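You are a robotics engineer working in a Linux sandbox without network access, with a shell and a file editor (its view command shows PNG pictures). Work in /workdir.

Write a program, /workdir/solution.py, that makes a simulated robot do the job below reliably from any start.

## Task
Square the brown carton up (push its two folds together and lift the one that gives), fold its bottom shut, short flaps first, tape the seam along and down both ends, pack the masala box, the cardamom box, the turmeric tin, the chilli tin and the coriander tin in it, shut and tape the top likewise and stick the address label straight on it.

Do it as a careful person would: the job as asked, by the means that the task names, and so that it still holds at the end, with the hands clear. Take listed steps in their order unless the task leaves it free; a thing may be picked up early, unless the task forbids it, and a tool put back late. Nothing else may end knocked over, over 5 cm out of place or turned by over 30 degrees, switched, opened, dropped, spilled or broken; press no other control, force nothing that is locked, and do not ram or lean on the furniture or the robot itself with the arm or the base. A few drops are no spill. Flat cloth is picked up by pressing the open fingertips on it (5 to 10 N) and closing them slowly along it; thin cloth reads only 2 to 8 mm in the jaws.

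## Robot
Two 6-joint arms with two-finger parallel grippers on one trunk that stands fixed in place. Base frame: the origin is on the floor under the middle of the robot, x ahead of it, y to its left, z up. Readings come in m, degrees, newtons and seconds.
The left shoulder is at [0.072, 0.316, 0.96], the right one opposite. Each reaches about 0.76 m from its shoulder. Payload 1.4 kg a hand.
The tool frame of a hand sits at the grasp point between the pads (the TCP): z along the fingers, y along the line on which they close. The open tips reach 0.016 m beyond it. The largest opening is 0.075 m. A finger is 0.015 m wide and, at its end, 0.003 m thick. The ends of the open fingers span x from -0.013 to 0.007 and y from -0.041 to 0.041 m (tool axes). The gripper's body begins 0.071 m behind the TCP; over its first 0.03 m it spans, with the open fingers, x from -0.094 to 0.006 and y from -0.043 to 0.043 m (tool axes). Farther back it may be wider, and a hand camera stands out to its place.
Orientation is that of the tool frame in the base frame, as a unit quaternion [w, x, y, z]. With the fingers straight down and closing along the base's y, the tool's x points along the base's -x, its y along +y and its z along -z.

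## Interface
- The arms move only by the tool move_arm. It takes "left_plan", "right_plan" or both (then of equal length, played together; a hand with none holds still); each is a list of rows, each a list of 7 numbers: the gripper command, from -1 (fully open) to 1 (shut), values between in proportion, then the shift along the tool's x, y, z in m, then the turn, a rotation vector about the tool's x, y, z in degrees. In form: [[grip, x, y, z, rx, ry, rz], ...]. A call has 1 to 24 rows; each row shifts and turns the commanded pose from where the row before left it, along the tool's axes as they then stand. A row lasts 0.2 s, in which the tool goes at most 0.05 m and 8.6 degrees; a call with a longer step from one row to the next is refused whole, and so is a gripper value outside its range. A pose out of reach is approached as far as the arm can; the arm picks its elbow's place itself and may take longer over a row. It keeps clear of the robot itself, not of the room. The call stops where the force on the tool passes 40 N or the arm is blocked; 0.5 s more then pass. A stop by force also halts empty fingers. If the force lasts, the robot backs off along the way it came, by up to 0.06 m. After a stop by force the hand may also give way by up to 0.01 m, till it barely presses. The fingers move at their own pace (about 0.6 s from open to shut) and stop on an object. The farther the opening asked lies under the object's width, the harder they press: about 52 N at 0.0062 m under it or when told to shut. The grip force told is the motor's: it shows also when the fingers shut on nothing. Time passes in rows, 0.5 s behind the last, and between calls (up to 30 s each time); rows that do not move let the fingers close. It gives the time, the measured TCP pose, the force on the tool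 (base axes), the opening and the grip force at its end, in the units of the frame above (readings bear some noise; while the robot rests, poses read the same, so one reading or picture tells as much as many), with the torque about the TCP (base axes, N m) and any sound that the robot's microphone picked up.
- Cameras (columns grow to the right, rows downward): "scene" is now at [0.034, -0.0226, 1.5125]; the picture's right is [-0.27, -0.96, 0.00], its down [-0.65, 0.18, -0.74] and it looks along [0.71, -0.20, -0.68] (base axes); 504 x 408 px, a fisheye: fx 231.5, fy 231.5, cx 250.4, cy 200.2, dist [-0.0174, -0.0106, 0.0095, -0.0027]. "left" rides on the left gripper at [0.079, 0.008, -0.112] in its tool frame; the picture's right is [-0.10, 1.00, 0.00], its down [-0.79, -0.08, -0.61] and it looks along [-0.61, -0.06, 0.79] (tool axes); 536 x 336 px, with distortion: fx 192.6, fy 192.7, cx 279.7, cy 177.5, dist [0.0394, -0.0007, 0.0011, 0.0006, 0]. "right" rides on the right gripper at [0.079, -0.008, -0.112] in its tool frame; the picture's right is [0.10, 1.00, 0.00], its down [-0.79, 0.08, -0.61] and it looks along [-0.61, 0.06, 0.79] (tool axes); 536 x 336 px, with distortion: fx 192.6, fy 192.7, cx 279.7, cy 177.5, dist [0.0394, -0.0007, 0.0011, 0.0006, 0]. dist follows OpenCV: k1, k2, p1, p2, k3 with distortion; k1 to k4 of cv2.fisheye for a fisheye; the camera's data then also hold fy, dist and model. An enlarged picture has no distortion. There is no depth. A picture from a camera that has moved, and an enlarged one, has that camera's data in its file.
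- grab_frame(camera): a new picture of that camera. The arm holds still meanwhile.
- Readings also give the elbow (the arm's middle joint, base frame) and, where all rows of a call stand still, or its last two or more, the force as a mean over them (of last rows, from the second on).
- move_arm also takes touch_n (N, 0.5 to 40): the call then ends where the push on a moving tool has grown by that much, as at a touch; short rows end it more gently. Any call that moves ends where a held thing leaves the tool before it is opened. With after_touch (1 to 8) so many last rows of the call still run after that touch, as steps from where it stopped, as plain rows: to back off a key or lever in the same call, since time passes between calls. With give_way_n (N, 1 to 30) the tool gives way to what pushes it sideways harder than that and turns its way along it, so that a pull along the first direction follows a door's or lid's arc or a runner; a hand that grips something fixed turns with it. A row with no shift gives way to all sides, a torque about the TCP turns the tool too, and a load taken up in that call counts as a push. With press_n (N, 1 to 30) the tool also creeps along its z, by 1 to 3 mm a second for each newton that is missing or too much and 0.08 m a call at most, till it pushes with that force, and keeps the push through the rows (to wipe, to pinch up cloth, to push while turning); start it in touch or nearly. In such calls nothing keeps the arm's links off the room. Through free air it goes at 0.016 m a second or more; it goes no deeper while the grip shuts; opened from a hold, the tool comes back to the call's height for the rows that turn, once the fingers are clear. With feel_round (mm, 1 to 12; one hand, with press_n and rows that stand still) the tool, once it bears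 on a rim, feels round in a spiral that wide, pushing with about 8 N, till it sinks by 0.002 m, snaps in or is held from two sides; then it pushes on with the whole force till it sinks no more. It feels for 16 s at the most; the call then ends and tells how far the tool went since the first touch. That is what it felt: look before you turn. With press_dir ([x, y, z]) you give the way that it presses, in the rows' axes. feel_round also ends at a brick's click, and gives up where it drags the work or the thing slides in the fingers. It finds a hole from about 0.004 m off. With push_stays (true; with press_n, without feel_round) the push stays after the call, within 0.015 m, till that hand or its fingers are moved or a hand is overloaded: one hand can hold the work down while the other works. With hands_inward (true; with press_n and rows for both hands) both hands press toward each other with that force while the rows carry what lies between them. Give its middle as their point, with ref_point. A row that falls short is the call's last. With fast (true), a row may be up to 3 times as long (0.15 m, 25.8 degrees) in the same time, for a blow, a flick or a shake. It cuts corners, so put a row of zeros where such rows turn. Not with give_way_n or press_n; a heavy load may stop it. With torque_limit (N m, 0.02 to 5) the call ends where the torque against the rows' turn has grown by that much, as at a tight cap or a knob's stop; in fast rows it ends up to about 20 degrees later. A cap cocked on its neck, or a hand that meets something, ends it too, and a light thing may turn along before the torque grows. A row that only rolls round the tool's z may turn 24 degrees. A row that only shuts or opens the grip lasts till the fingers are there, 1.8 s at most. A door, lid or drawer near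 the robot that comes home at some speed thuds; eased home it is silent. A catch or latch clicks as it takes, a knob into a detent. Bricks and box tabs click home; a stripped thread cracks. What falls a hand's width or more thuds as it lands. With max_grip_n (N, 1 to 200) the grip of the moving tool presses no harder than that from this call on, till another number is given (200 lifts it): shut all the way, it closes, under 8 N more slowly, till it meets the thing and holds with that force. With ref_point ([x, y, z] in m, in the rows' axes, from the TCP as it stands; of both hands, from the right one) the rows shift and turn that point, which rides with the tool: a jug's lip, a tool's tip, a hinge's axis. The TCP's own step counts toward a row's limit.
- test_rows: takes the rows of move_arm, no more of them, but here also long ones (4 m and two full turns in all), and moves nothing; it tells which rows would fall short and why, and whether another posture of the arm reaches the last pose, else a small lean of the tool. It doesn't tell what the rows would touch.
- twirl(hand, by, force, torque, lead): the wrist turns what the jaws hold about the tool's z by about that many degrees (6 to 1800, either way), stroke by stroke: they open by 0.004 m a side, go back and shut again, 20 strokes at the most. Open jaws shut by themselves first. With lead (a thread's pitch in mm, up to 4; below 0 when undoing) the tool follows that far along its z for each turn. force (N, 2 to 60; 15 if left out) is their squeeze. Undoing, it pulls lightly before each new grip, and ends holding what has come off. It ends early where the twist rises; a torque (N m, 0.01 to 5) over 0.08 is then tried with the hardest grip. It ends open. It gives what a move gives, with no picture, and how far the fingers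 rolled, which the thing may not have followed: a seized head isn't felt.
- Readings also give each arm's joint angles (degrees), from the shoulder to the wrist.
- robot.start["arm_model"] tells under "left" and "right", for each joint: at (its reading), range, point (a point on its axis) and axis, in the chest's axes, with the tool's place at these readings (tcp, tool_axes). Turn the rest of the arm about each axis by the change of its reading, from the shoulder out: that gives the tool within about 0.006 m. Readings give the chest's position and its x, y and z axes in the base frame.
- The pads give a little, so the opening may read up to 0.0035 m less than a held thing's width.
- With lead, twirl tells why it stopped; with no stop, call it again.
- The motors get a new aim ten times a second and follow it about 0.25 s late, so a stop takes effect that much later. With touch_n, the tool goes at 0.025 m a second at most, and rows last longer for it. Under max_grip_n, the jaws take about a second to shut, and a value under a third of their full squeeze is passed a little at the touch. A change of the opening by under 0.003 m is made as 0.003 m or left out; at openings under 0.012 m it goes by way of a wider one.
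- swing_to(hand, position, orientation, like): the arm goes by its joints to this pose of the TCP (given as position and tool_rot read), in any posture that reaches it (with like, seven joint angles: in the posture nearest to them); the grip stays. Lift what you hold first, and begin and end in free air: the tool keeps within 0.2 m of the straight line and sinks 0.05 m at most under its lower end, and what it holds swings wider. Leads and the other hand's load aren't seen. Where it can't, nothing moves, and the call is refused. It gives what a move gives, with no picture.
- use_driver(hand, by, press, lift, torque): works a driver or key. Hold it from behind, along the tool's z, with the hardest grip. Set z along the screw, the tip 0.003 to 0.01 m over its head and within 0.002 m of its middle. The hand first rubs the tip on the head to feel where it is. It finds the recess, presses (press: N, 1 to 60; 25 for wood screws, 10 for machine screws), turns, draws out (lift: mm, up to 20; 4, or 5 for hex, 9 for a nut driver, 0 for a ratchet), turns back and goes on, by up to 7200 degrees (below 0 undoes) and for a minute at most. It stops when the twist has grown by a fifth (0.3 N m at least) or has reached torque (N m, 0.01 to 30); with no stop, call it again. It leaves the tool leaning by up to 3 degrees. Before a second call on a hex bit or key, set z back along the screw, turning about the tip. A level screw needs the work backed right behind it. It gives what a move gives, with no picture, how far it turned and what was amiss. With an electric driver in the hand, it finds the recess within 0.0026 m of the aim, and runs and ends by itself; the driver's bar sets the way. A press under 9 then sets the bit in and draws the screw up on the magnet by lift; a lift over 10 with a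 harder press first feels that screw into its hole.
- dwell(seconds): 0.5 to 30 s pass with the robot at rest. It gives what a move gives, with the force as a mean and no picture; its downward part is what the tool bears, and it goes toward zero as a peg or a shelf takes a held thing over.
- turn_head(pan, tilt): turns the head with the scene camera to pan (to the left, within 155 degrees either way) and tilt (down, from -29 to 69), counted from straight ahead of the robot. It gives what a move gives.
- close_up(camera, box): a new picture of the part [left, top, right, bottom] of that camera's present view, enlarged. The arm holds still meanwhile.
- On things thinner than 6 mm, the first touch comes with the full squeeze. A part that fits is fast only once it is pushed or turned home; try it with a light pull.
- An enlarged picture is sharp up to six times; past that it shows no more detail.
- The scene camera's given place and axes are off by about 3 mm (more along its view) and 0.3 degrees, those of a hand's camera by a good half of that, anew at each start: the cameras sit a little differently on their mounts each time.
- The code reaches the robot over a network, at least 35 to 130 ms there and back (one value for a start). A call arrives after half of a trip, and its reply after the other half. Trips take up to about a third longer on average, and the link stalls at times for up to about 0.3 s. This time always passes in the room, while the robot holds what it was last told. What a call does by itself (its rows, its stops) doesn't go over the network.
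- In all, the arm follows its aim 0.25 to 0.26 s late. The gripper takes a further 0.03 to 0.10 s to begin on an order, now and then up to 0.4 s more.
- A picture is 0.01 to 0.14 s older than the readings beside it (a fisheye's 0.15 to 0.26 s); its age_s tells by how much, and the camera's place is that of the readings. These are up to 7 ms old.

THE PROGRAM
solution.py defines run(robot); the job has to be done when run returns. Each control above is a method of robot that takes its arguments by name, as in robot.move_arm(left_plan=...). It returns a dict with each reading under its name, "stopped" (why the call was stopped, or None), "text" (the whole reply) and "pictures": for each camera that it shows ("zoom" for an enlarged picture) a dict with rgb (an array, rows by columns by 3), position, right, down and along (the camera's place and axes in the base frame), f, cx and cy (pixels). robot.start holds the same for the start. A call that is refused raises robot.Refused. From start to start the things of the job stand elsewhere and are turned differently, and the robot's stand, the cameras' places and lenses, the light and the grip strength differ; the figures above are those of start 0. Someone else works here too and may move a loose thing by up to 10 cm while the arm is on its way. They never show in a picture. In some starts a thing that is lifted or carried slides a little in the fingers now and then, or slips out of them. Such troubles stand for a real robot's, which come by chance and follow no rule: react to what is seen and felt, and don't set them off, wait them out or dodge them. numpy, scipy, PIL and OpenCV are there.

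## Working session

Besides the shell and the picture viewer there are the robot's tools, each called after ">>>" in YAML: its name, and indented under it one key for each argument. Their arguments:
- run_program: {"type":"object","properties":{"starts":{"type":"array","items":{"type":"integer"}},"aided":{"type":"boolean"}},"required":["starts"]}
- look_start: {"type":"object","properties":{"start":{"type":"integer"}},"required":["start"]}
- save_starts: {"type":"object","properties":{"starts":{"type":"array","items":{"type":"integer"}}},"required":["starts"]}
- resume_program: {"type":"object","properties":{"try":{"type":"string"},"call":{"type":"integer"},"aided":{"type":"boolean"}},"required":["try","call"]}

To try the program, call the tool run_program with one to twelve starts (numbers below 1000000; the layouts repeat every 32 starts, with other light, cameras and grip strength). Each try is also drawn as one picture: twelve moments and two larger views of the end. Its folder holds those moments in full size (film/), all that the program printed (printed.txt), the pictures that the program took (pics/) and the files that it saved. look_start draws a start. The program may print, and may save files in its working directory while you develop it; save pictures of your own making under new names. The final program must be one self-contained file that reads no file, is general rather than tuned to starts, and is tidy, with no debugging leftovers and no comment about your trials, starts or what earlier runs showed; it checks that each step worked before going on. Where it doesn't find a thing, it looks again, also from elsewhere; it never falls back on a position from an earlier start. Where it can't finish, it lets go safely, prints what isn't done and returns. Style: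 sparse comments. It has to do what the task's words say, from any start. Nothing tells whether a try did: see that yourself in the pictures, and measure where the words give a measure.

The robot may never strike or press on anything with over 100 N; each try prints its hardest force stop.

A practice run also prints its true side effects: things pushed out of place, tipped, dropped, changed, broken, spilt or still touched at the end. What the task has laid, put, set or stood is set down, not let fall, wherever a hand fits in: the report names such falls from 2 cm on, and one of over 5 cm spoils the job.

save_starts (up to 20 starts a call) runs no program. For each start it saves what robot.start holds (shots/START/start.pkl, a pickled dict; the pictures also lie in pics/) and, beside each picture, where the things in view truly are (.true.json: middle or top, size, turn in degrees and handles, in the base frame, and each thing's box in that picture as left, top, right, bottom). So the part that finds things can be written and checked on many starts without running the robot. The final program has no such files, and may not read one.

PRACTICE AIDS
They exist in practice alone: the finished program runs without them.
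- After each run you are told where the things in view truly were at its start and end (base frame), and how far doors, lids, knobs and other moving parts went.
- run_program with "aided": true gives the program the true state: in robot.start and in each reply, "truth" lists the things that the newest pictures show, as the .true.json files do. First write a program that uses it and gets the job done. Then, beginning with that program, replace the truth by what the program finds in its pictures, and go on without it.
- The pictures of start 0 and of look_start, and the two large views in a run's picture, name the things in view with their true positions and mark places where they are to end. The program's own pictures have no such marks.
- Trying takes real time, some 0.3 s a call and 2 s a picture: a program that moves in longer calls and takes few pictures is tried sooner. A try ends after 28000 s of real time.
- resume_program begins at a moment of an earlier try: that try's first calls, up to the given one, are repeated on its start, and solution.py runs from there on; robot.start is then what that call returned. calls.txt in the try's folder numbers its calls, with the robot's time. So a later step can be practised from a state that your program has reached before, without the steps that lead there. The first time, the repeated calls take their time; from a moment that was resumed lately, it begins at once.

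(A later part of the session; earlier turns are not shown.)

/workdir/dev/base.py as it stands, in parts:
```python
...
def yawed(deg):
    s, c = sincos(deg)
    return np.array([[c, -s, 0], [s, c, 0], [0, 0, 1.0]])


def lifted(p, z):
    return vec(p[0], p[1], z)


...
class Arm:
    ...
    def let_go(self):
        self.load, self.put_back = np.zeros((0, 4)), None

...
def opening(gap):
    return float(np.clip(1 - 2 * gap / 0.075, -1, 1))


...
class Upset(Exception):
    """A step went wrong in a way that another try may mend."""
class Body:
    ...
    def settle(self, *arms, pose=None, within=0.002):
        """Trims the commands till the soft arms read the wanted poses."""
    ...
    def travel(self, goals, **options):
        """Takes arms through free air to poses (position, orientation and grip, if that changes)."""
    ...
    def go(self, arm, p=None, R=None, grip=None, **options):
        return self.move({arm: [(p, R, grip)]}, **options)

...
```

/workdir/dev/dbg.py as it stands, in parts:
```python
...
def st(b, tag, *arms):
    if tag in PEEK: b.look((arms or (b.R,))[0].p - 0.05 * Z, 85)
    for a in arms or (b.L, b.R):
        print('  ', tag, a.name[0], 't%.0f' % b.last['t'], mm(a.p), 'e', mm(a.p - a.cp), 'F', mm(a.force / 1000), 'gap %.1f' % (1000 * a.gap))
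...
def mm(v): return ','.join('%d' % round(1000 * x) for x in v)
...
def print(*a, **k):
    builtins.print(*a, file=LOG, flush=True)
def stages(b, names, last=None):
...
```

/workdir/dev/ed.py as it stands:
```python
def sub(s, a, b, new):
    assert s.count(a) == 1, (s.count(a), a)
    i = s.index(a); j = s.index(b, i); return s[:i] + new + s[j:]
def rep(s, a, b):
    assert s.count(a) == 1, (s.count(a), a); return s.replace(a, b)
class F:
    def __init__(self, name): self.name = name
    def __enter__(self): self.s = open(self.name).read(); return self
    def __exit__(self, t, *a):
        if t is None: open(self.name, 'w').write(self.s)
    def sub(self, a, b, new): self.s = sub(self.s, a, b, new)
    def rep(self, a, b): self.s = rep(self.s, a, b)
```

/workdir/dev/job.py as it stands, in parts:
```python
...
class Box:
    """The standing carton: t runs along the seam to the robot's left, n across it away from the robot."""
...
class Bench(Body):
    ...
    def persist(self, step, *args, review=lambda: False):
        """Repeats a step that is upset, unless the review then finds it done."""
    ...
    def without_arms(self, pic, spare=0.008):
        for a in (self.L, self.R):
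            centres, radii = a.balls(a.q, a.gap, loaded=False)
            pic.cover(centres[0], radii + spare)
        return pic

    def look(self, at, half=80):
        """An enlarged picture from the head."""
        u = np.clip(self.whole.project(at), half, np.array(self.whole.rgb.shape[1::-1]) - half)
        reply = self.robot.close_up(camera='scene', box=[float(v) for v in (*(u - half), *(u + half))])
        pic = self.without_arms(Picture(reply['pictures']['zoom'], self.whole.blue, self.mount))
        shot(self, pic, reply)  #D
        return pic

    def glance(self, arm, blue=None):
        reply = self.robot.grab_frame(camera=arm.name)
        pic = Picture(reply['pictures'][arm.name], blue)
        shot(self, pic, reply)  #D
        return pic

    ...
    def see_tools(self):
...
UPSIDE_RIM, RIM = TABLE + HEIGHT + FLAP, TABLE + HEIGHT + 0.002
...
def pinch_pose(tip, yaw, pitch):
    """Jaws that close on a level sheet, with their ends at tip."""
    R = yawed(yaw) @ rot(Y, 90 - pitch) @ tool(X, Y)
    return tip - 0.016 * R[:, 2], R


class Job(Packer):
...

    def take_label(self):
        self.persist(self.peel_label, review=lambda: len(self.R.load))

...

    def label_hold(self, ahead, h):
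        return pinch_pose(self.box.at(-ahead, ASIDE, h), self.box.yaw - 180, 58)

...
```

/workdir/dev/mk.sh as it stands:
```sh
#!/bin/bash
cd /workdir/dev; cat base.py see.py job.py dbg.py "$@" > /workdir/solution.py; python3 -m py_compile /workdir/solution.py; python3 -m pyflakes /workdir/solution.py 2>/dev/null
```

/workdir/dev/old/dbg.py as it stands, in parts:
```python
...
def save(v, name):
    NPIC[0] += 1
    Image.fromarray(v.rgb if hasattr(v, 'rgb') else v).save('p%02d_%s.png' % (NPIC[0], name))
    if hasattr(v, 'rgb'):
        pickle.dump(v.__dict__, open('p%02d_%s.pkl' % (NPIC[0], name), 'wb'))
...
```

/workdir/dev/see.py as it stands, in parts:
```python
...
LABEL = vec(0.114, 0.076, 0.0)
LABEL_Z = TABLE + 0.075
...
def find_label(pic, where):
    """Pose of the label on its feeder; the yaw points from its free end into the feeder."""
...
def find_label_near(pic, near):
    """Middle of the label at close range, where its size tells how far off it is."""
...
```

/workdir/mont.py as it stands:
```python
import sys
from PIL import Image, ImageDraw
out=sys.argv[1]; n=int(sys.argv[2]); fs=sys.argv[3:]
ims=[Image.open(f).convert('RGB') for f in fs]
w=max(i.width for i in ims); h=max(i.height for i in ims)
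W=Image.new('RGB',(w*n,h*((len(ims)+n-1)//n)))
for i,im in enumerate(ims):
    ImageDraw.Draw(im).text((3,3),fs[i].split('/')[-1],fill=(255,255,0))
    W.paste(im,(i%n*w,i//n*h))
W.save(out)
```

>>> run_program:
  starts: [100,104,105,106,107,108]
  aided: true

```text
start 100: the program ran to its end; ended at 35 s after 29 calls; force stops 0; side effects: spice label is still touched; picture: runs/104_start100/film.png
truly, at the start (base frame, m): brown carton middle [0.415, 0.075, 0.742], turned -90.0 degrees; masala box middle [0.519, 0.409, 0.758], turned 13.0 degrees; brown carton inside top [0.37, 0.075, 0.818], turned -90.0 degrees; cardamom box middle [0.475, 0.239, 0.758], turned 13.0 degrees; turmeric tin middle [0.418, 0.329, 0.76], turned 102.0 degrees; chilli tin middle [0.416, 0.47, 0.76], turned 54.0 degrees; coriander tin middle [0.642, 0.329, 0.76], turned -43.0 degrees; address label middle [0.405, -0.43, 0.815], turned -90.0 degrees; label feeder middle [0.431, -0.43, 0.777], turned -90.0 degrees; red tape gun middle [0.438, -0.281, 0.769], turned 2.0 degrees; brown carton right bottom flap middle [0.33, -0.11, 0.744], turned to -0.0 degrees (shut 90.0, open 0.0); brown carton right wall middle [0.415, -0.11, 0.744], turned to 2.0 degrees (shut 90.0, open 0.0); brown carton back bottom flap middle [0.326, -0.075, 0.751], turned to 0.0 degrees (shut 90.0, open 0.0); brown carton back wall middle [0.415, -0.075, 0.751], turned to 178.0 degrees (shut 90.0, open 0.0); brown carton back top flap middle [0.504, -0.075, 0.751], turned to 0.0 degrees (shut 90.0, open 0.0)
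truly, at the end (base frame, m): brown carton middle [0.415, 0.075, 0.742], turned -90.0 degrees; masala box middle [0.519, 0.409, 0.758], turned 13.0 degrees; brown carton inside top [0.37, 0.075, 0.818], turned -90.0 degrees; cardamom box middle [0.475, 0.239, 0.758], turned 13.0 degrees; turmeric tin middle [0.418, 0.329, 0.76], turned 102.0 degrees; chilli tin middle [0.416, 0.47, 0.76], turned 54.0 degrees; coriander tin middle [0.642, 0.329, 0.76], turned -43.0 degrees; address label middle [-0.014, -0.455, 0.9], turned -107.0 degrees
truly, parts that move: brown carton right bottom flap turns from 90 (shut) to 0 (open) degrees: -0 at the start, -0 to -0 on the way, -0 at the end; brown carton right wall turns from 90 (shut) to 0 (open) degrees: 2 at the start, 2 to 2 on the way, 2 at the end; brown carton back bottom flap turns from 90 (shut) to 0 (open) degrees: 0 at the start, 0 to 0 on the way, 0 at the end; brown carton back wall turns from 90 (shut) to 0 (open) degrees: 178 at the start, 178 to 178 on the way, 178 at the end; brown carton back top flap turns from 90 (shut) to 0 (open) degrees: 0 at the start, 0 to 0 on the way, 0 at the end
FAILED take_label the tape gun or the label is not to be seen

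start 104: the program ran to its end; ended at 96 s after 84 calls; force stops 0; side effects: none; picture: runs/104_start104/film.png
truly, at the start (base frame, m): brown carton middle [0.387, 0.043, 0.742], turned -80.0 degrees; masala box middle [0.401, 0.398, 0.758], turned -156.0 degrees; brown carton inside top [0.343, 0.035, 0.818], turned -80.0 degrees; cardamom box middle [0.584, 0.302, 0.758], turned 114.0 degrees; turmeric tin middle [0.489, 0.234, 0.76], turned -144.0 degrees; chilli tin middle [0.385, 0.303, 0.76], turned -52.0 degrees; coriander tin middle [0.598, 0.011, 0.76], turned -5.0 degrees; address label middle [0.361, -0.486, 0.815], turned -98.0 degrees; brown carton back bottom flap middle [0.325, -0.12, 0.751], turned to 0.0 degrees (shut 90.0, open 0.0); brown carton back wall middle [0.413, -0.105, 0.751], turned to 178.0 degrees (shut 90.0, open 0.0); brown carton front bottom flap middle [0.299, 0.027, 0.742], turned to 0.0 degrees (shut 90.0, open 0.0); brown carton left bottom flap middle [0.297, 0.063, 0.748], turned to 0.0 degrees (shut 90.0, open 0.0); brown carton left wall middle [0.381, 0.077, 0.748], turned to 2.0 degrees (shut 90.0, open 0.0); brown carton back top flap middle [0.5, -0.089, 0.751], turned to 0.0 degrees (shut 90.0, open 0.0); brown carton front top flap middle [0.474, 0.058, 0.742], turned to 0.0 degrees (shut 90.0, open 0.0); brown carton left top flap middle [0.464, 0.092, 0.748], turned to 0.0 degrees (shut 90.0, open 0.0)
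truly, at the end (base frame, m): brown carton middle [0.387, 0.043, 0.742], turned -80.0 degrees; masala box middle [0.401, 0.398, 0.758], turned -156.0 degrees; brown carton inside top [0.343, 0.035, 0.818], turned -80.0 degrees; cardamom box middle [0.584, 0.302, 0.758], turned 114.0 degrees; turmeric tin middle [0.489, 0.234, 0.76], turned -144.0 degrees; chilli tin middle [0.385, 0.303, 0.76], turned -52.0 degrees; coriander tin middle [0.598, 0.011, 0.76], turned -5.0 degrees; address label middle [0.367, -0.486, 0.815], turned -95.0 degrees; label feeder middle [0.386, -0.49, 0.777], turned -98.0 degrees
truly, parts that move: brown carton back bottom flap turns from 90 (shut) to 0 (open) degrees: 0 at the start, 0 to 0 on the way, 0 at the end; brown carton back wall turns from 90 (shut) to 0 (open) degrees: 178 at the start, 178 to 178 on the way, 178 at the end; brown carton front bottom flap turns from 90 (shut) to 0 (open) degrees: 0 at the start, 0 to 0 on the way, 0 at the end; brown carton left bottom flap turns from 90 (shut) to 0 (open) degrees: 0 at the start, 0 to 0 on the way, 0 at the end; brown carton left wall turns from 90 (shut) to 0 (open) degrees: 2 at the start, 2 to 2 on the way, 2 at the end; brown carton back top flap turns from 90 (shut) to 0 (open) degrees: 0 at the start, 0 to 0 on the way, 0 at the end; brown carton front top flap turns from 90 (shut) to 0 (open) degrees: 0 at the start, 0 to 0 on the way, 0 at the end; brown carton left top flap turns from 90 (shut) to 0 (open) degrees: 0 at the start, 0 to 0 on the way, 0 at the end
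FAILED take_label the label was missed

start 105: the program ran to its end; ended at 33 s after 28 calls; force stops 0; side effects: spice label is still touched; picture: runs/104_start105/film.png
truly, at the start (base frame, m): brown carton middle [0.349, 0.067, 0.742], turned -60.0 degrees; masala box middle [0.557, 0.134, 0.758], turned -92.0 degrees; brown carton inside top [0.31, 0.045, 0.818], turned -60.0 degrees; cardamom box middle [0.511, 0.26, 0.758], turned 78.0 degrees; turmeric tin middle [0.226, 0.338, 0.76], turned 32.0 degrees; chilli tin middle [0.391, 0.3, 0.76], turned 45.0 degrees; coriander tin middle [0.252, 0.466, 0.76], turned -110.0 degrees; address label middle [0.325, -0.476, 0.815], turned -81.0 degrees; label feeder middle [0.351, -0.472, 0.777], turned -81.0 degrees; red tape gun middle [0.388, -0.281, 0.769], turned 2.0 degrees; brown carton left top flap middle [0.405, 0.14, 0.748], turned to 0.0 degrees (shut 90.0, open 0.0); brown carton left wall middle [0.332, 0.098, 0.748], turned to 2.0 degrees (shut 90.0, open 0.0); brown carton front top flap middle [0.426, 0.111, 0.742], turned to 0.0 degrees (shut 90.0, open 0.0); brown carton left bottom flap middle [0.258, 0.056, 0.748], turned to 0.0 degrees (shut 90.0, open 0.0); brown carton front bottom flap middle [0.272, 0.023, 0.742], turned to 0.0 degrees (shut 90.0, open 0.0); brown carton right bottom flap middle [0.366, -0.136, 0.744], turned to -0.0 degrees (shut 90.0, open 0.0)
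truly, at the end (base frame, m): brown carton middle [0.349, 0.067, 0.742], turned -60.0 degrees; masala box middle [0.557, 0.134, 0.758], turned -92.0 degrees; brown carton inside top [0.31, 0.045, 0.818], turned -60.0 degrees; cardamom box middle [0.511, 0.26, 0.758], turned 78.0 degrees; turmeric tin middle [0.226, 0.338, 0.76], turned 32.0 degrees; chilli tin middle [0.391, 0.3, 0.76], turned 45.0 degrees; coriander tin middle [0.252, 0.466, 0.76], turned -110.0 degrees; address label middle [0.256, -0.49, 0.875], turned -83.0 degrees; label feeder middle [0.351, -0.472, 0.777], turned -81.0 degrees; red tape gun middle [0.388, -0.281, 0.769], turned 2.0 degrees; brown carton back bottom flap middle [0.345, -0.107, 0.751], turned to 0.0 degrees (shut 90.0, open 0.0)
truly, parts that move: brown carton left top flap turns from 90 (shut) to 0 (open) degrees: 0 at the start, 0 to 0 on the way, 0 at the end; brown carton left wall turns from 90 (shut) to 0 (open) degrees: 2 at the start, 2 to 2 on the way, 2 at the end; brown carton front top flap turns from 90 (shut) to 0 (open) degrees: 0 at the start, 0 to 0 on the way, 0 at the end; brown carton left bottom flap turns from 90 (shut) to 0 (open) degrees: 0 at the start, 0 to 0 on the way, 0 at the end; brown carton front bottom flap turns from 90 (shut) to 0 (open) degrees: 0 at the start, 0 to 0 on the way, 0 at the end; brown carton right bottom flap turns from 90 (shut) to 0 (open) degrees: -0 at the start, -0 to -0 on the way, -0 at the end; brown carton back bottom flap turns from 90 (shut) to 0 (open) degrees: 0 at the start, 0 to 0 on the way, 0 at the end; brown carton back wall turns from 90 (shut) to 0 (open) degrees: 178 at the start, 178 to 178 on the way, 178 at the end

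start 106: the program ran to its end; ended at 97 s after 89 calls; force stops 0; side effects: none; picture: runs/104_start106/film.png
truly, at the start (base frame, m): brown carton middle [0.299, 0.005, 0.742], turned -86.0 degrees; masala box middle [0.45, 0.351, 0.758], turned 169.0 degrees; brown carton inside top [0.254, 0.002, 0.818], turned -86.0 degrees; cardamom box middle [0.447, 0.221, 0.758], turned -93.0 degrees; turmeric tin middle [0.349, 0.209, 0.76], turned 146.0 degrees; chilli tin middle [0.287, 0.407, 0.76], turned -92.0 degrees; coriander tin middle [0.589, 0.303, 0.76], turned 146.0 degrees; address label middle [0.345, -0.5, 0.815], turned -75.0 degrees; brown carton left wall middle [0.297, 0.04, 0.748], turned to 2.0 degrees (shut 90.0, open 0.0); brown carton front bottom flap middle [0.21, -0.001, 0.742], turned to 0.0 degrees (shut 90.0, open 0.0); brown carton left bottom flap middle [0.212, 0.034, 0.748], turned to 0.0 degrees (shut 90.0, open 0.0); brown carton back wall middle [0.309, -0.144, 0.751], turned to 178.0 degrees (shut 90.0, open 0.0); brown carton back bottom flap middle [0.221, -0.15, 0.751], turned to 0.0 degrees (shut 90.0, open 0.0); brown carton left top flap middle [0.381, 0.046, 0.748], turned to 0.0 degrees (shut 90.0, open 0.0); brown carton front top flap middle [0.388, 0.011, 0.742], turned to 0.0 degrees (shut 90.0, open 0.0); brown carton back top flap middle [0.398, -0.138, 0.751], turned to 0.0 degrees (shut 90.0, open 0.0)
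truly, at the end (base frame, m): brown carton middle [0.299, 0.005, 0.742], turned -86.0 degrees; masala box middle [0.45, 0.351, 0.758], turned 169.0 degrees; brown carton inside top [0.254, 0.002, 0.818], turned -86.0 degrees; cardamom box middle [0.447, 0.221, 0.758], turned -93.0 degrees; turmeric tin middle [0.349, 0.209, 0.76], turned 146.0 degrees; chilli tin middle [0.287, 0.407, 0.76], turned -92.0 degrees; coriander tin middle [0.589, 0.303, 0.76], turned 146.0 degrees; address label middle [0.338, -0.504, 0.815], turned -82.0 degrees; label feeder middle [0.37, -0.494, 0.777], turned -75.0 degrees; brown carton back bottom flap middle [0.221, -0.15, 0.751], turned to 0.0 degrees (shut 90.0, open 0.0)
truly, parts that move: brown carton left wall turns from 90 (shut) to 0 (open) degrees: 2 at the start, 2 to 2 on the way, 2 at the end; brown carton front bottom flap turns from 90 (shut) to 0 (open) degrees: 0 at the start, 0 to 0 on the way, 0 at the end; brown carton left bottom flap turns from 90 (shut) to 0 (open) degrees: 0 at the start, 0 to 0 on the way, 0 at the end; brown carton back wall turns from 90 (shut) to 0 (open) degrees: 178 at the start, 178 to 178 on the way, 178 at the end; brown carton back bottom flap turns from 90 (shut) to 0 (open) degrees: 0 at the start, 0 to 0 on the way, 0 at the end; brown carton left top flap turns from 90 (shut) to 0 (open) degrees: 0 at the start, 0 to 0 on the way, 0 at the end; brown carton front top flap turns from 90 (shut) to 0 (open) degrees: 0 at the start, 0 to 0 on the way, 0 at the end; brown carton back top flap turns from 90 (shut) to 0 (open) degrees: 0 at the start, 0 to 0 on the way, 0 at the end
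FAILED take_label the label was missed

start 107: the program ran to its end; ended at 94 s after 75 calls; force stops 0; side effects: spice label is still touched; picture: runs/104_start107/film.png
truly, at the start (base frame, m): brown carton middle [0.432, 0.021, 0.742], turned -87.0 degrees; masala box middle [0.469, 0.297, 0.758], turned 10.0 degrees; brown carton inside top [0.387, 0.019, 0.818], turned -87.0 degrees; cardamom box middle [0.601, 0.085, 0.758], turned 123.0 degrees; turmeric tin middle [0.305, 0.284, 0.76], turned 89.0 degrees; chilli tin middle [0.316, 0.401, 0.76], turned -156.0 degrees; coriander tin middle [0.417, 0.202, 0.76], turned -26.0 degrees; address label middle [0.452, -0.529, 0.815], turned -67.0 degrees; brown carton left bottom flap middle [0.345, 0.052, 0.748], turned to 0.0 degrees (shut 90.0, open 0.0); brown carton left wall middle [0.43, 0.056, 0.748], turned to 2.0 degrees (shut 90.0, open 0.0); brown carton front bottom flap middle [0.343, 0.017, 0.742], turned to 0.0 degrees (shut 90.0, open 0.0); red tape gun middle [0.438, -0.331, 0.769], turned 2.0 degrees; brown carton left top flap middle [0.515, 0.061, 0.748], turned to 0.0 degrees (shut 90.0, open 0.0); label feeder middle [0.476, -0.519, 0.777], turned -67.0 degrees; brown carton front top flap middle [0.52, 0.026, 0.742], turned to 0.0 degrees (shut 90.0, open 0.0); brown carton right bottom flap middle [0.356, -0.168, 0.744], turned to -0.0 degrees (shut 90.0, open 0.0)
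truly, at the end (base frame, m): brown carton middle [0.432, 0.021, 0.742], turned -87.0 degrees; masala box middle [0.469, 0.297, 0.758], turned 10.0 degrees; brown carton inside top [0.387, 0.019, 0.818], turned -87.0 degrees; cardamom box middle [0.601, 0.085, 0.758], turned 123.0 degrees; turmeric tin middle [0.305, 0.284, 0.76], turned 89.0 degrees; chilli tin middle [0.316, 0.401, 0.76], turned -156.0 degrees; coriander tin middle [0.417, 0.202, 0.76], turned -26.0 degrees; address label middle [-0.005, -0.424, 0.909], turned -108.0 degrees
truly, parts that move: brown carton left bottom flap turns from 90 (shut) to 0 (open) degrees: 0 at the start, 0 to 0 on the way, 0 at the end; brown carton left wall turns from 90 (shut) to 0 (open) degrees: 2 at the start, 2 to 2 on the way, 2 at the end; brown carton front bottom flap turns from 90 (shut) to 0 (open) degrees: 0 at the start, 0 to 0 on the way, 0 at the end; brown carton left top flap turns from 90 (shut) to 0 (open) degrees: 0 at the start, 0 to 0 on the way, 0 at the end; brown carton front top flap turns from 90 (shut) to 0 (open) degrees: 0 at the start, 0 to 0 on the way, 0 at the end; brown carton right bottom flap turns from 90 (shut) to 0 (open) degrees: -0 at the start, -0 to -0 on the way, -0 at the end; brown carton back bottom flap turns from 90 (shut) to 0 (open) degrees: 0 at the start, 0 to 0 on the way, 0 at the end; brown carton right wall turns from 90 (shut) to 0 (open) degrees: 2 at the start, 2 to 2 on the way, 2 at the end
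FAILED take_label stopped in row 7 (right hand): the held thing left the tool; the commanded pose is now the measured one

start 108: the program ran to its end; ended at 106 s after 80 calls; force stops 2, the hardest at 57 N; side effects: none; picture: runs/104_start108/film.png
truly, at the start (base frame, m): brown carton middle [0.444, 0.093, 0.742], turned -81.0 degrees; masala box middle [0.468, 0.417, 0.758], turned -133.0 degrees; brown carton inside top [0.4, 0.087, 0.818], turned -81.0 degrees; cardamom box middle [0.628, 0.282, 0.758], turned -38.0 degrees; turmeric tin middle [0.497, 0.304, 0.76], turned -124.0 degrees; chilli tin middle [0.66, 0.133, 0.76], turned -6.0 degrees; coriander tin middle [0.347, 0.267, 0.76], turned 177.0 degrees; address label middle [0.538, -0.506, 0.815], turned -126.0 degrees; brown carton back bottom flap middle [0.379, -0.068, 0.751], turned to 0.0 degrees (shut 90.0, open 0.0); brown carton front bottom flap middle [0.356, 0.08, 0.742], turned to 0.0 degrees (shut 90.0, open 0.0); brown carton left bottom flap middle [0.355, 0.115, 0.748], turned to 0.0 degrees (shut 90.0, open 0.0); brown carton back wall middle [0.466, -0.055, 0.751], turned to 178.0 degrees (shut 90.0, open 0.0); brown carton left wall middle [0.439, 0.128, 0.748], turned to 2.0 degrees (shut 90.0, open 0.0); brown carton back top flap middle [0.554, -0.042, 0.751], turned to 0.0 degrees (shut 90.0, open 0.0); brown carton front top flap middle [0.532, 0.106, 0.742], turned to 0.0 degrees (shut 90.0, open 0.0); brown carton left top flap middle [0.523, 0.141, 0.748], turned to 0.0 degrees (shut 90.0, open 0.0)
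truly, at the end (base frame, m): brown carton middle [0.444, 0.093, 0.742], turned -81.0 degrees; masala box middle [0.468, 0.417, 0.758], turned -133.0 degrees; brown carton inside top [0.4, 0.087, 0.818], turned -81.0 degrees; cardamom box middle [0.628, 0.282, 0.758], turned -38.0 degrees; turmeric tin middle [0.497, 0.304, 0.76], turned -124.0 degrees; chilli tin middle [0.66, 0.133, 0.76], turned -6.0 degrees; coriander tin middle [0.347, 0.267, 0.76], turned 177.0 degrees; address label middle [0.542, -0.506, 0.815], turned -124.0 degrees
truly, parts that move: brown carton back bottom flap turns from 90 (shut) to 0 (open) degrees: 0 at the start, 0 to 0 on the way, 0 at the end; brown carton front bottom flap turns from 90 (shut) to 0 (open) degrees: 0 at the start, 0 to 0 on the way, 0 at the end; brown carton left bottom flap turns from 90 (shut) to 0 (open) degrees: 0 at the start, 0 to 0 on the way, 0 at the end; brown carton back wall turns from 90 (shut) to 0 (open) degrees: 178 at the start, 178 to 178 on the way, 178 at the end; brown carton left wall turns from 90 (shut) to 0 (open) degrees: 2 at the start, 2 to 2 on the way, 2 at the end; brown carton back top flap turns from 90 (shut) to 0 (open) degrees: 0 at the start, 0 to 0 on the way, 0 at the end; brown carton front top flap turns from 90 (shut) to 0 (open) degrees: 0 at the start, 0 to 0 on the way, 0 at the end; brown carton left top flap turns from 90 (shut) to 0 (open) degrees: 0 at the start, 0 to 0 on the way, 0 at the end
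FAILED take_label stopped in row 1 (right hand): the force on the tool passed its limit at 56 N (the readings are from after the stop); the commanded pose is now the measured one
```

```bash
cd /workdir; for s in 100 104 105 106 107 108; do echo "## $s"; ./lg1 104 $s '== survey' 22 | cut -c1-120; done
```

```text
## 100
== survey @8 t=13 cpu=2
label hover 6,-2,-11
label hover 7,0,-9
 settled r t24 360,-433,815 e 0,-1,0 F -2,2,2 gap 45.0
 soft r t26 363,-434,817 e 3,-1,2 F -4,0,4 gap 14.3
 label r t27 368,-434,830 e 8,-2,6 F -2,0,1 gap 1.3
 [t=29.6] STOP stopped in row 8 (right hand): the held thing left the tool
UPSET peel_label () stopped in row 8 (right hand): the held thing left the tool; the commanded pose is now the measured 
FAILED take_label the tape gun or the label is not to be seen
 T: bc 415,75,742/-90/0
## 104
== survey @9 t=14 cpu=2
label hover 14,5,-5
label hover 16,4,-8
 settled r t24 323,-476,816 e 0,1,-1 F -1,1,1 gap 45.0
 soft r t25 325,-478,819 e 2,-1,3 F -5,1,4 gap 14.3
 label r t27 329,-479,831 e 6,-2,5 F -4,0,3 gap 0.6
UPSET peel_label () the label was missed
label hover 16,7,-6
label hover 15,4,-7
 settled r t45 328,-478,817 e 0,-1,0 F -2,1,0 gap 45.6
 soft r t46 330,-480,820 e 2,-2,3 F -7,0,5 gap 13.0
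 label r t48 330,-480,825 e 2,-3,-2 F 3,-1,-10 gap 11.8
UPSET peel_label () the label was missed
label hover 15,6,-6
label hover 15,4,-7
 settled r t65 328,-478,816 e 0,1,-1 F -3,2,1 gap 45.0
 soft r t66 329,-479,819 e 0,-1,1 F -10,-1,8 gap 15.2
 label r t68 329,-479,824 e 0,-1,-3 F 2,-3,-9 gap 12.1
UPSET peel_label () the label was missed
label hover 14,6,-5
label hover 15,3,-7
 settled r t86 328,-479,818 e -1,-1,1 F -2,2,2 gap 45.0
## 105
== survey @8 t=14 cpu=2
label hover 8,3,-9
label hover 9,2,-8
 settled r t27 282,-483,815 e -1,-1,-1 F 0,2,-2 gap 44.9
 soft r t28 284,-481,820 e 0,1,4 F -4,-2,4 gap 14.8
 label r t30 288,-481,830 e 4,1,5 F 1,0,1 gap 1.2
== take_label @28 t=33 cpu=3
## 106
== survey @9 t=16 cpu=2
label hover 2,-2,-4
label hover 2,-2,-2
 settled r t28 299,-517,821 e 1,1,-1 F 0,-1,0 gap 45.1
 soft r t29 300,-516,822 e 2,1,0 F -1,0,2 gap 14.3
 label r t31 302,-517,833 e 4,0,2 F 1,-2,0 gap 0.3
UPSET peel_label () the label was missed
label hover -2,-1,0
label hover -1,-1,-1
 settled r t46 291,-516,823 e -1,0,-1 F -1,-1,2 gap 45.4
 soft r t48 289,-518,821 e -3,-1,-2 F -5,-1,4 gap 14.6
 label r t49 294,-516,836 e 2,0,4 F -9,0,8 gap 0.3
UPSET peel_label () the label was missed
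label hover 0,-3,-4
label hover 1,-1,-1
 settled r t70 293,-515,822 e 0,1,-1 F 1,-2,-2 gap 45.4
 soft r t71 292,-515,824 e -1,1,1 F -2,0,1 gap 12.6
 label r t73 295,-515,835 e 2,1,3 F 1,-1,1 gap 0.3
UPSET peel_label () the label was missed
label hover 0,-3,-3
label hover 1,-2,-3
 settled r t88 293,-514,820 e -1,1,-1 F -2,0,1 gap 45.4
## 107
== survey @8 t=13 cpu=2
label hover 5,-2,-4
label hover 6,-2,-5
 settled r t24 409,-550,820 e -1,0,0 F -1,0,2 gap 45.1
 soft r t25 410,-550,822 e 0,0,2 F -4,-3,5 gap 15.4
 label r t27 414,-549,835 e 3,1,6 F -5,-3,6 gap 0.2
UPSET peel_label () the label was missed
label hover 4,-3,-5
label hover 8,-2,-5
 settled r t43 412,-549,820 e 0,1,1 F 0,1,2 gap 45.4
 [t=45.0] STOP stopped in row 1 (right hand): the held thing left the tool
UPSET peel_label () stopped in row 1 (right hand): the held thing left the tool; the commanded pose is now the measured 
label hover 4,-1,-4
label hover 7,-1,-5
 settled r t64 411,-551,818 e -1,0,-1 F -1,-1,2 gap 45.1
 soft r t65 412,-552,821 e -1,0,2 F -3,-1,5 gap 15.1
 label r t67 416,-550,835 e 3,1,6 F -3,-6,7 gap 0.2
UPSET peel_label () the label was missed
label hover 3,-2,-4
label hover 7,-1,-5
 settled r t84 415,-550,820 e 1,0,0 F -2,2,2 gap 45.4
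 soft r t85 416,-552,823 e 3,-1,3 F -4,-4,5 gap 13.0
## 108
== survey @9 t=15 cpu=2
label hover 4,4,-6
label hover 6,1,-4
 settled r t26 503,-479,821 e 1,-1,1 F 0,1,2 gap 45.0
 soft r t27 501,-477,818 e -1,1,-2 F -5,2,4 gap 15.8
 label r t29 509,-481,838 e 7,-3,9 F 0,0,0 gap 0.3
UPSET peel_label () the label was missed
label hover 4,5,-7
label hover 2,5,-3
 settled r t49 502,-476,822 e 1,0,1 F -3,1,2 gap 45.3
 soft r t50 502,-476,822 e 1,0,0 F -2,2,2 gap 14.3
 [t=51.7] STOP stopped in row 2 (right hand): the force on the tool passed its limit at 57 N 
UPSET peel_label () stopped in row 2 (right hand): the force on the tool passed its limit at 57 N 
label hover 6,2,-7
label hover 3,2,-3
 settled r t71 505,-478,822 e 1,0,1 F -3,2,2 gap 45.1
 soft r t73 503,-477,820 e -2,1,-2 F -6,3,4 gap 13.5
 label r t74 508,-478,837 e 4,0,7 F -16,5,12 gap 0.2
UPSET peel_label () the label was missed
label hover 6,2,-7
label hover 6,3,-6
 settled r t97 506,-479,818 e 0,1,-1 F -3,1,2 gap 45.2
```

```bash
cd /workdir; ls runs/104_start106/ runs/104_start106/pics | head -70 | tr '\n' ' '; python3 - <<'EOF'
import glob
from PIL import Image
rows=[]
for s in (106,105,108):
    fs=sorted(glob.glob(f'/workdir/runs/104_start{s}/p*_peel_label.png'))[:4]
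    rows.append([Image.open(f).crop((200,40,400,240)).resize((380,380),Image.LANCZOS) for f in fs])
W=Image.new('RGB',(380*4,380*3))
for j,r in enumerate(rows):
    for i,im in enumerate(r): W.paste(im,(380*i,380*j))
W.save('/tmp/m.png')
EOF
```

```text
runs/104_start106/: calls.txt film film.png log.txt mark_009_survey.pkl p001_stages.pkl p001_stages.png p002_see_goods.pkl p002_see_goods.png p003_see_tools.pkl p003_see_tools.png p004_see_flat.pkl p004_see_flat.png p005_see_tools.pkl p005_see_tools.png p006_peel_label.pkl p006_peel_label.png p007_peel_label.pkl p007_peel_label.png p008_peel_label.pkl p008_peel_label.png p009_peel_label.pkl p009_peel_label.png p010_st.pkl p010_st.png p011_see_tools.pkl p011_see_tools.png p012_peel_label.pkl p012_peel_label.png p013_peel_label.pkl p013_peel_label.png p014_peel_label.pkl p014_peel_label.png p015_peel_label.pkl p015_peel_label.png p016_st.pkl p016_st.png p017_see_tools.pkl p017_see_tools.png p018_peel_label.pkl p018_peel_label.png p019_peel_label.pkl p019_peel_label.png p020_peel_label.pkl p020_peel_label.png p021_peel_label.pkl p021_peel_label.png p022_st.pkl p022_st.png p023_see_tools.pkl p023_see_tools.png p024_peel_label.pkl p024_peel_label.png p025_peel_label.pkl p025_peel_label.png p026_peel_label.pkl p026_peel_label.png p027_peel_label.pkl p027_peel_label.png p028_st.pkl p028_st.png p029_stages.pkl p029_stages.png pics printed.txt solution.py  runs/104_start106/pics: 000_left.json 
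```

View /tmp/m.png

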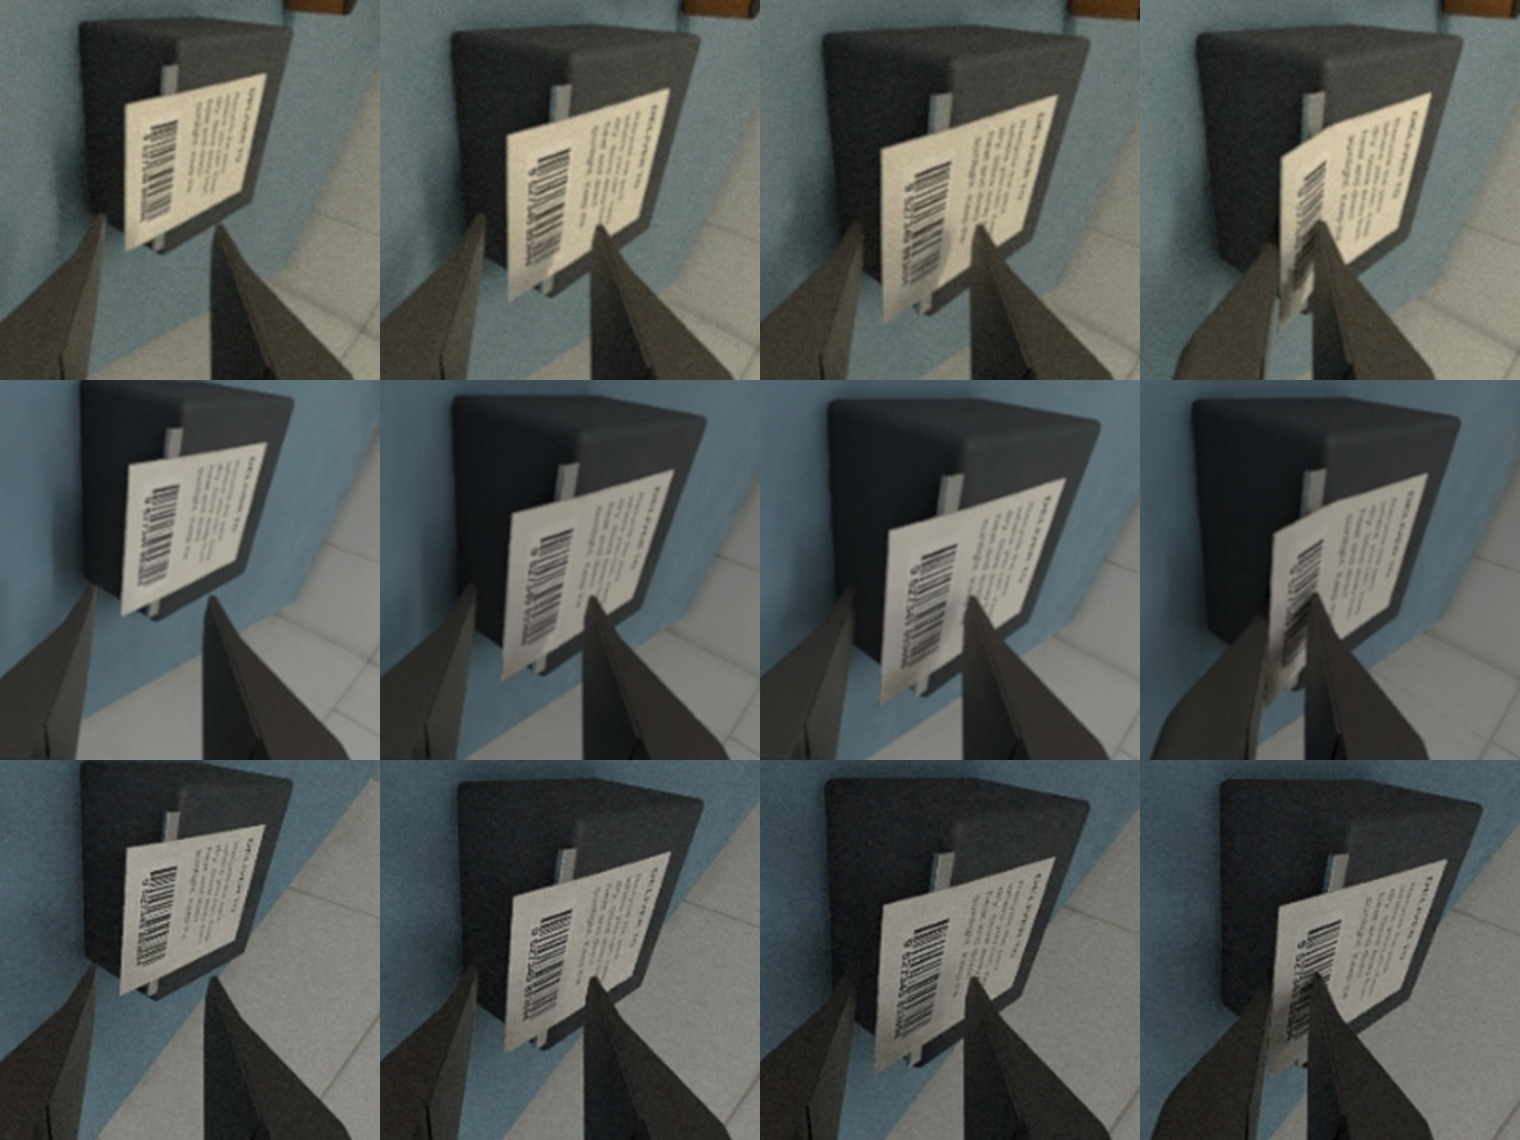

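```bash
cd /workdir; python3 - <<'EOF'
import glob
from PIL import Image
fs=[]
for s in (106,104,105,108,107,100):
    fs+=sorted(glob.glob(f'/workdir/runs/104_start{s}/p*_st.png'))[:1]
W=Image.new('RGB',(500*3,500*2))
for i,f in enumerate(fs):
    im=Image.open(f); w,h=im.size
    W.paste(im.crop((w*0.25,h*0.15,w*0.75,h*0.65)).resize((500,500),Image.LANCZOS),(500*(i%3),500*(i//3)))
W.save('/tmp/m.png')
EOF
grep -h "'label r\| label r" runs/09[0-9]_*/log.txt runs/10[0-3]_*/log.txt | cut -c1-100
```

```text
   label r t1347 443,-411,836 e 5,1,9 F -11,-1,11 gap 2.9
   label r t1722 354,-431,836 e 5,0,12 F -15,-1,14 gap 0.3
   label r t1745 348,-430,821 e -3,2,-1 F -11,0,8 gap 6.5
   label r t1232 353,-435,843 e 8,1,15 F -11,-1,11 gap 0.0
   label r t1252 348,-434,830 e 0,-1,1 F -15,-3,12 gap 6.0
   label r t29 359,-433,836 e 8,-1,14 F -13,-1,14 gap 0.3
   label r t52 363,-430,836 e 6,1,14 F -16,-3,14 gap 0.0
   label r t74 369,-432,832 e 7,-1,12 F -13,-2,14 gap 0.5
   label r t95 370,-432,832 e 7,0,11 F -10,-1,11 gap 0.5
   label r t28 350,-437,838 e 6,-1,9 F -11,-2,10 gap 2.3
```

View /tmp/m.png

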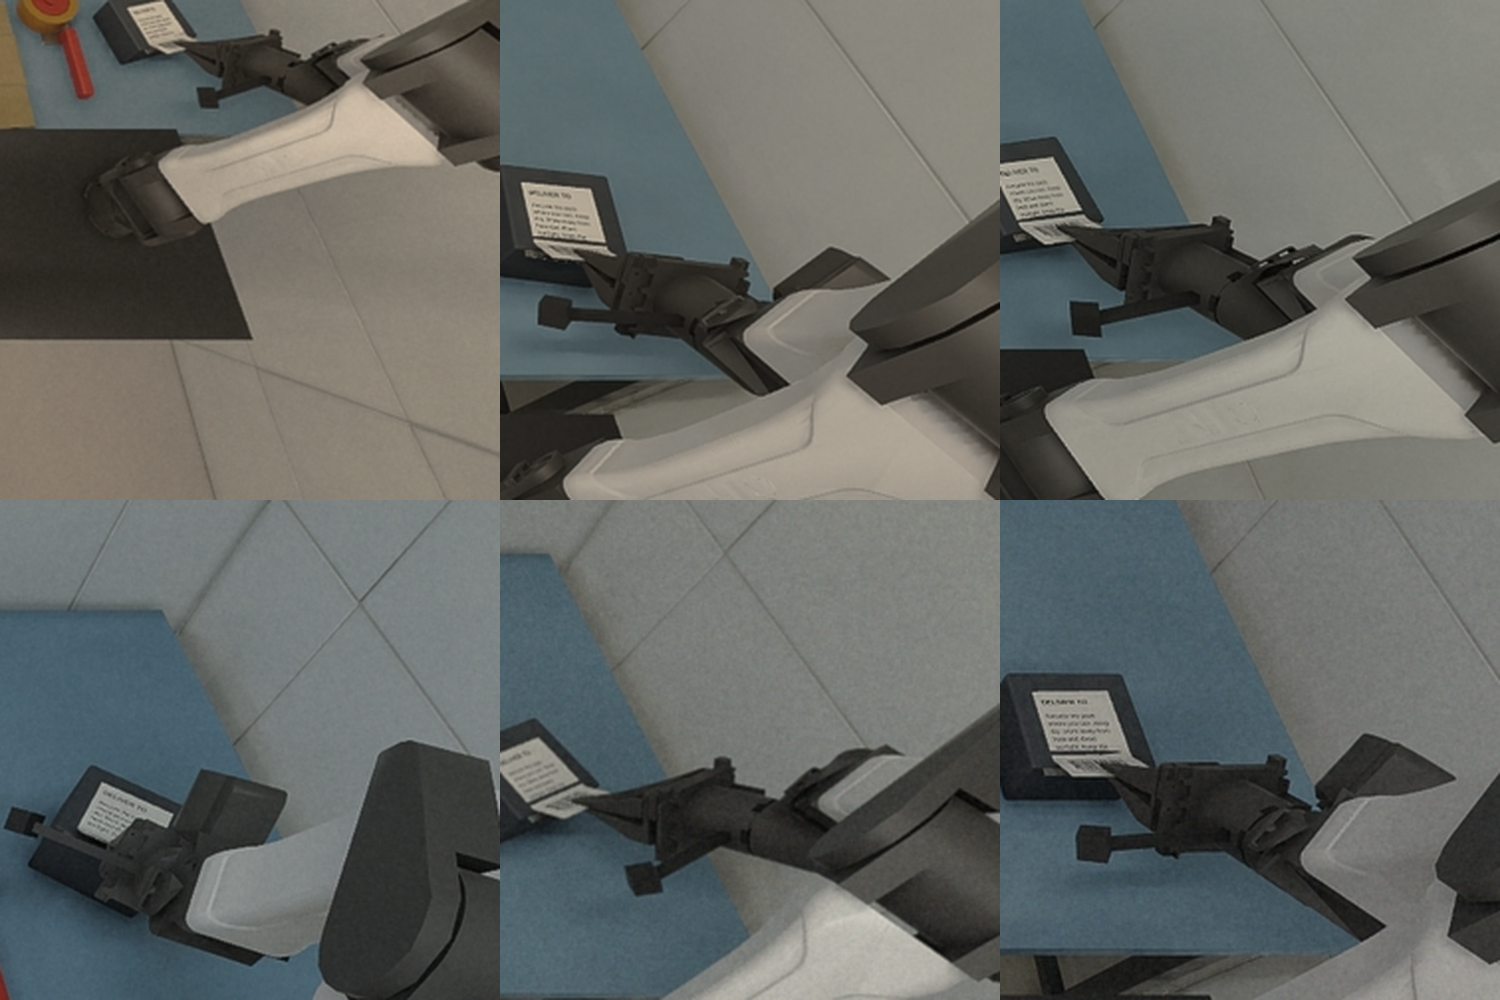

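```bash
cd /workdir; ls runs/104_start100/film; tail -12 runs/104_start100/calls.txt | cut -c1-150; python3 - <<'EOF'
import glob
from PIL import Image
fs=sorted(glob.glob('/workdir/runs/104_start100/film/*'))
print([ (f[-20:],Image.open(f).size) for f in fs[-6:]])
EOF
```

```text
00_0s.png
01_5s.png
02_5s.png
03_11s.png
04_11s.png
05_17s.png
06_17s.png
07_23s.png
08_30s.png
09_35s.png
10_35s.png
11_35s.png
18 24.4 s move_arm
19 24.5 s grab_frame
20 25.6 s move_arm
21 25.7 s grab_frame
22 27.2 s move_arm
23 27.3 s close_up
24 29.6 s move_arm
25 30.6 s move_arm
26 34.0 s move_arm
27 34.1 s close_up
28 34.5 s close_up
29 34.8 s close_up
[('t100/film/06_17s.png', (640, 400)), ('t100/film/07_23s.png', (640, 400)), ('t100/film/08_30s.png', (640, 400)), ('t100/film/09_35s.png', (640, 400)), ('t100/film/10_35s.png', (640, 400)), ('t100/film/11_35s.png', (640, 400))]
```

```bash
cd /workdir; python3 mont.py /tmp/m.png 2 runs/104_start100/film/08_30s.png runs/104_start100/film/09_35s.png runs/104_start107/film/1[01]_*.png; ./lg1 104 107 't85' 8; ./lg1 104 104 't86' 8
```

```text
 soft r t85 416,-552,823 e 3,-1,3 F -4,-4,5 gap 13.0
 label r t87 419,-551,832 e 5,0,4 F -2,-3,4 gap 1.9
 [t=89.5] STOP stopped in row 7 (right hand): the held thing left the tool
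UPSET peel_label () stopped in row 7 (right hand): the held thing left the tool; the commanded pose is now the measured one
FAILED take_label stopped in row 7 (right hand): the held thing left the tool; the commanded pose is now the measured one
 T: bc 432,21,742/-87/0
 settled r t86 328,-479,818 e -1,-1,1 F -2,2,2 gap 45.0
 soft r t87 327,-480,818 e -2,-1,1 F -11,0,8 gap 16.1
 label r t88 328,-481,824 e -1,-2,-2 F -4,-2,-6 gap 11.2
UPSET peel_label () the label was missed
FAILED take_label the label was missed
 T: bc 387,43,742/-80/0
```

View /tmp/m.png

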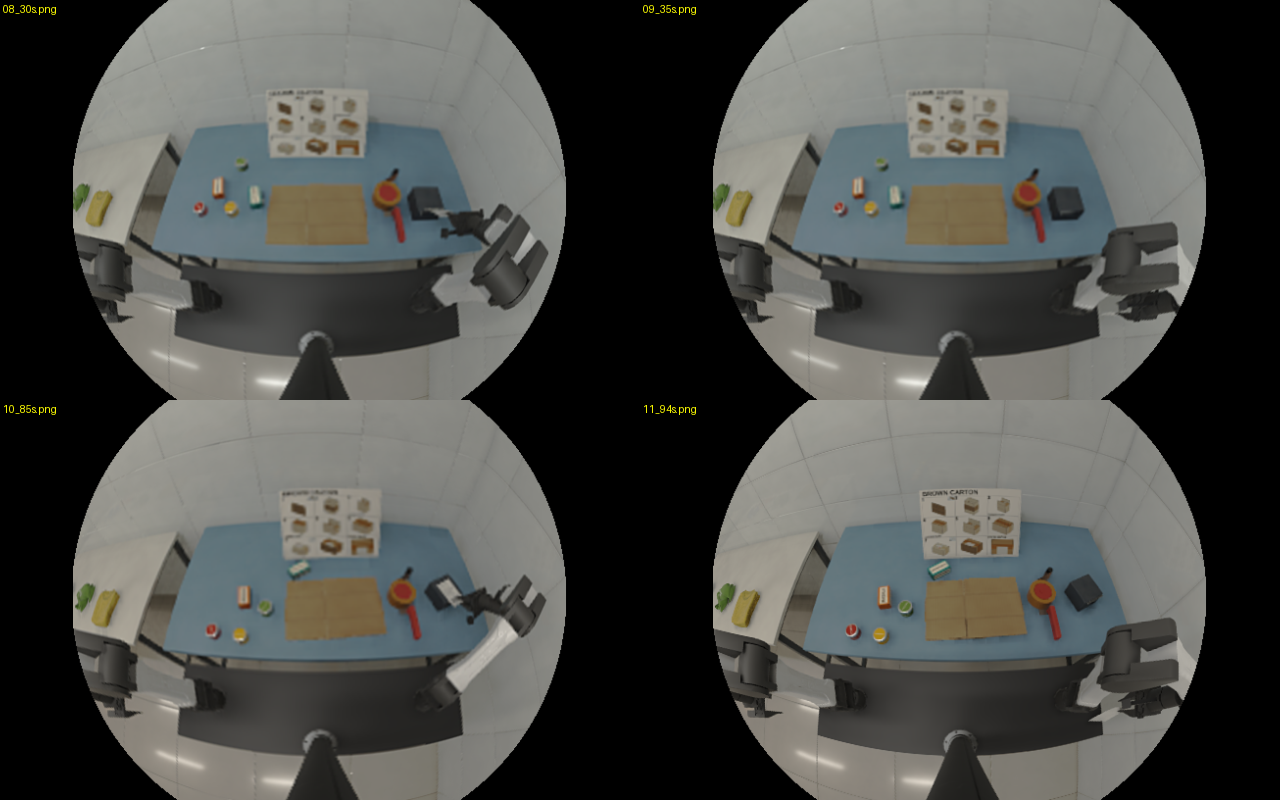

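```bash
cd /workdir/dev; python3 - <<'EOF'
from ed import *
with F('job.py') as f:
    f.sub("    def take_label(self):", "    def label_hold(self, ahead, h):", '''    def pinch_label(self, middle, depth):
        """Closes the right fingers on the end that juts from the feeder; that bends it upward."""
        R = self.R
        aim, Q = pinch_pose(middle - (LABEL[0] / 2 - depth) * yawed(self.label[2]) @ X, self.label[2], 45)
        self.travel({R: (aim - 0.05 * Q[:, 2], Q, opening(0.045))})
        for back in (0.015, 0):
            self.settle(R)
            seen = find_label_near(self.without_arms(self.glance(R), 0.001), self.label)
            print('label hover', seen is not None and mm((seen - middle) @ yawed(self.label[2])))  #D
            if seen is None or np.linalg.norm(seen - middle) > 0.028:
                raise Upset('the label has been moved')
            self.go(R, aim + seen - middle - back * Q[:, 2], step=0.01)
        self.settle(R)
        self.go(R, grip=opening(0.014), max_grip_n=200)
        self.go(R, R.cp + 0.01 * Z, grip=1, rest=3, strict=False)
        st(self, 'label', R)  #D
        return R.gap < 0.008

    def peel_label(self):
        """The label is too thin to show in the opening, so only a look tells whether it has come along."""
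        R = self.R
        self.see_tools()
        middle = lifted(self.label, LABEL_Z)
        if not (self.pinch_label(middle, 0.013) or self.pinch_label(middle, 0.007)):
            raise Upset('the fingers close on the feeder')
        clear = R.p + yawed(self.label[2]) @ (-0.05, 0, 0.09)
        if self.go(R, clear, step=0.012, strict=False):
            self.go(R, clear, step=0.012)
        st(self, 'peeled', R)  #D
        R.load = np.array([[x, 0, z, 0.015] for x in (-0.025, 0.025) for z in (0.03, 0.06, 0.1)])
        self.travel({R: self.label_hold(-0.02, 0.092)})
        st(self, 'carried', R)  #D
        if find_label(self.look(middle), lambda p: np.linalg.norm(p - middle) < 0.05) is not None:
            R.let_go()
            raise Upset('the label has stayed on its feeder')

    def take_label(self):
        self.persist(self.peel_label, review=lambda: len(self.R.load))

''')
EOF
cat > e2.py <<'EOF'
def run(robot):
    b = Job(robot); b.box = Box(0.435, 0.02, 208, RIM)
    stages(b, ['survey', 'take_label'])
    b.look(b.R.p, 45)
PEEK = []
EOF
./mk.sh e2.py; echo ok
```

```text
ok
```

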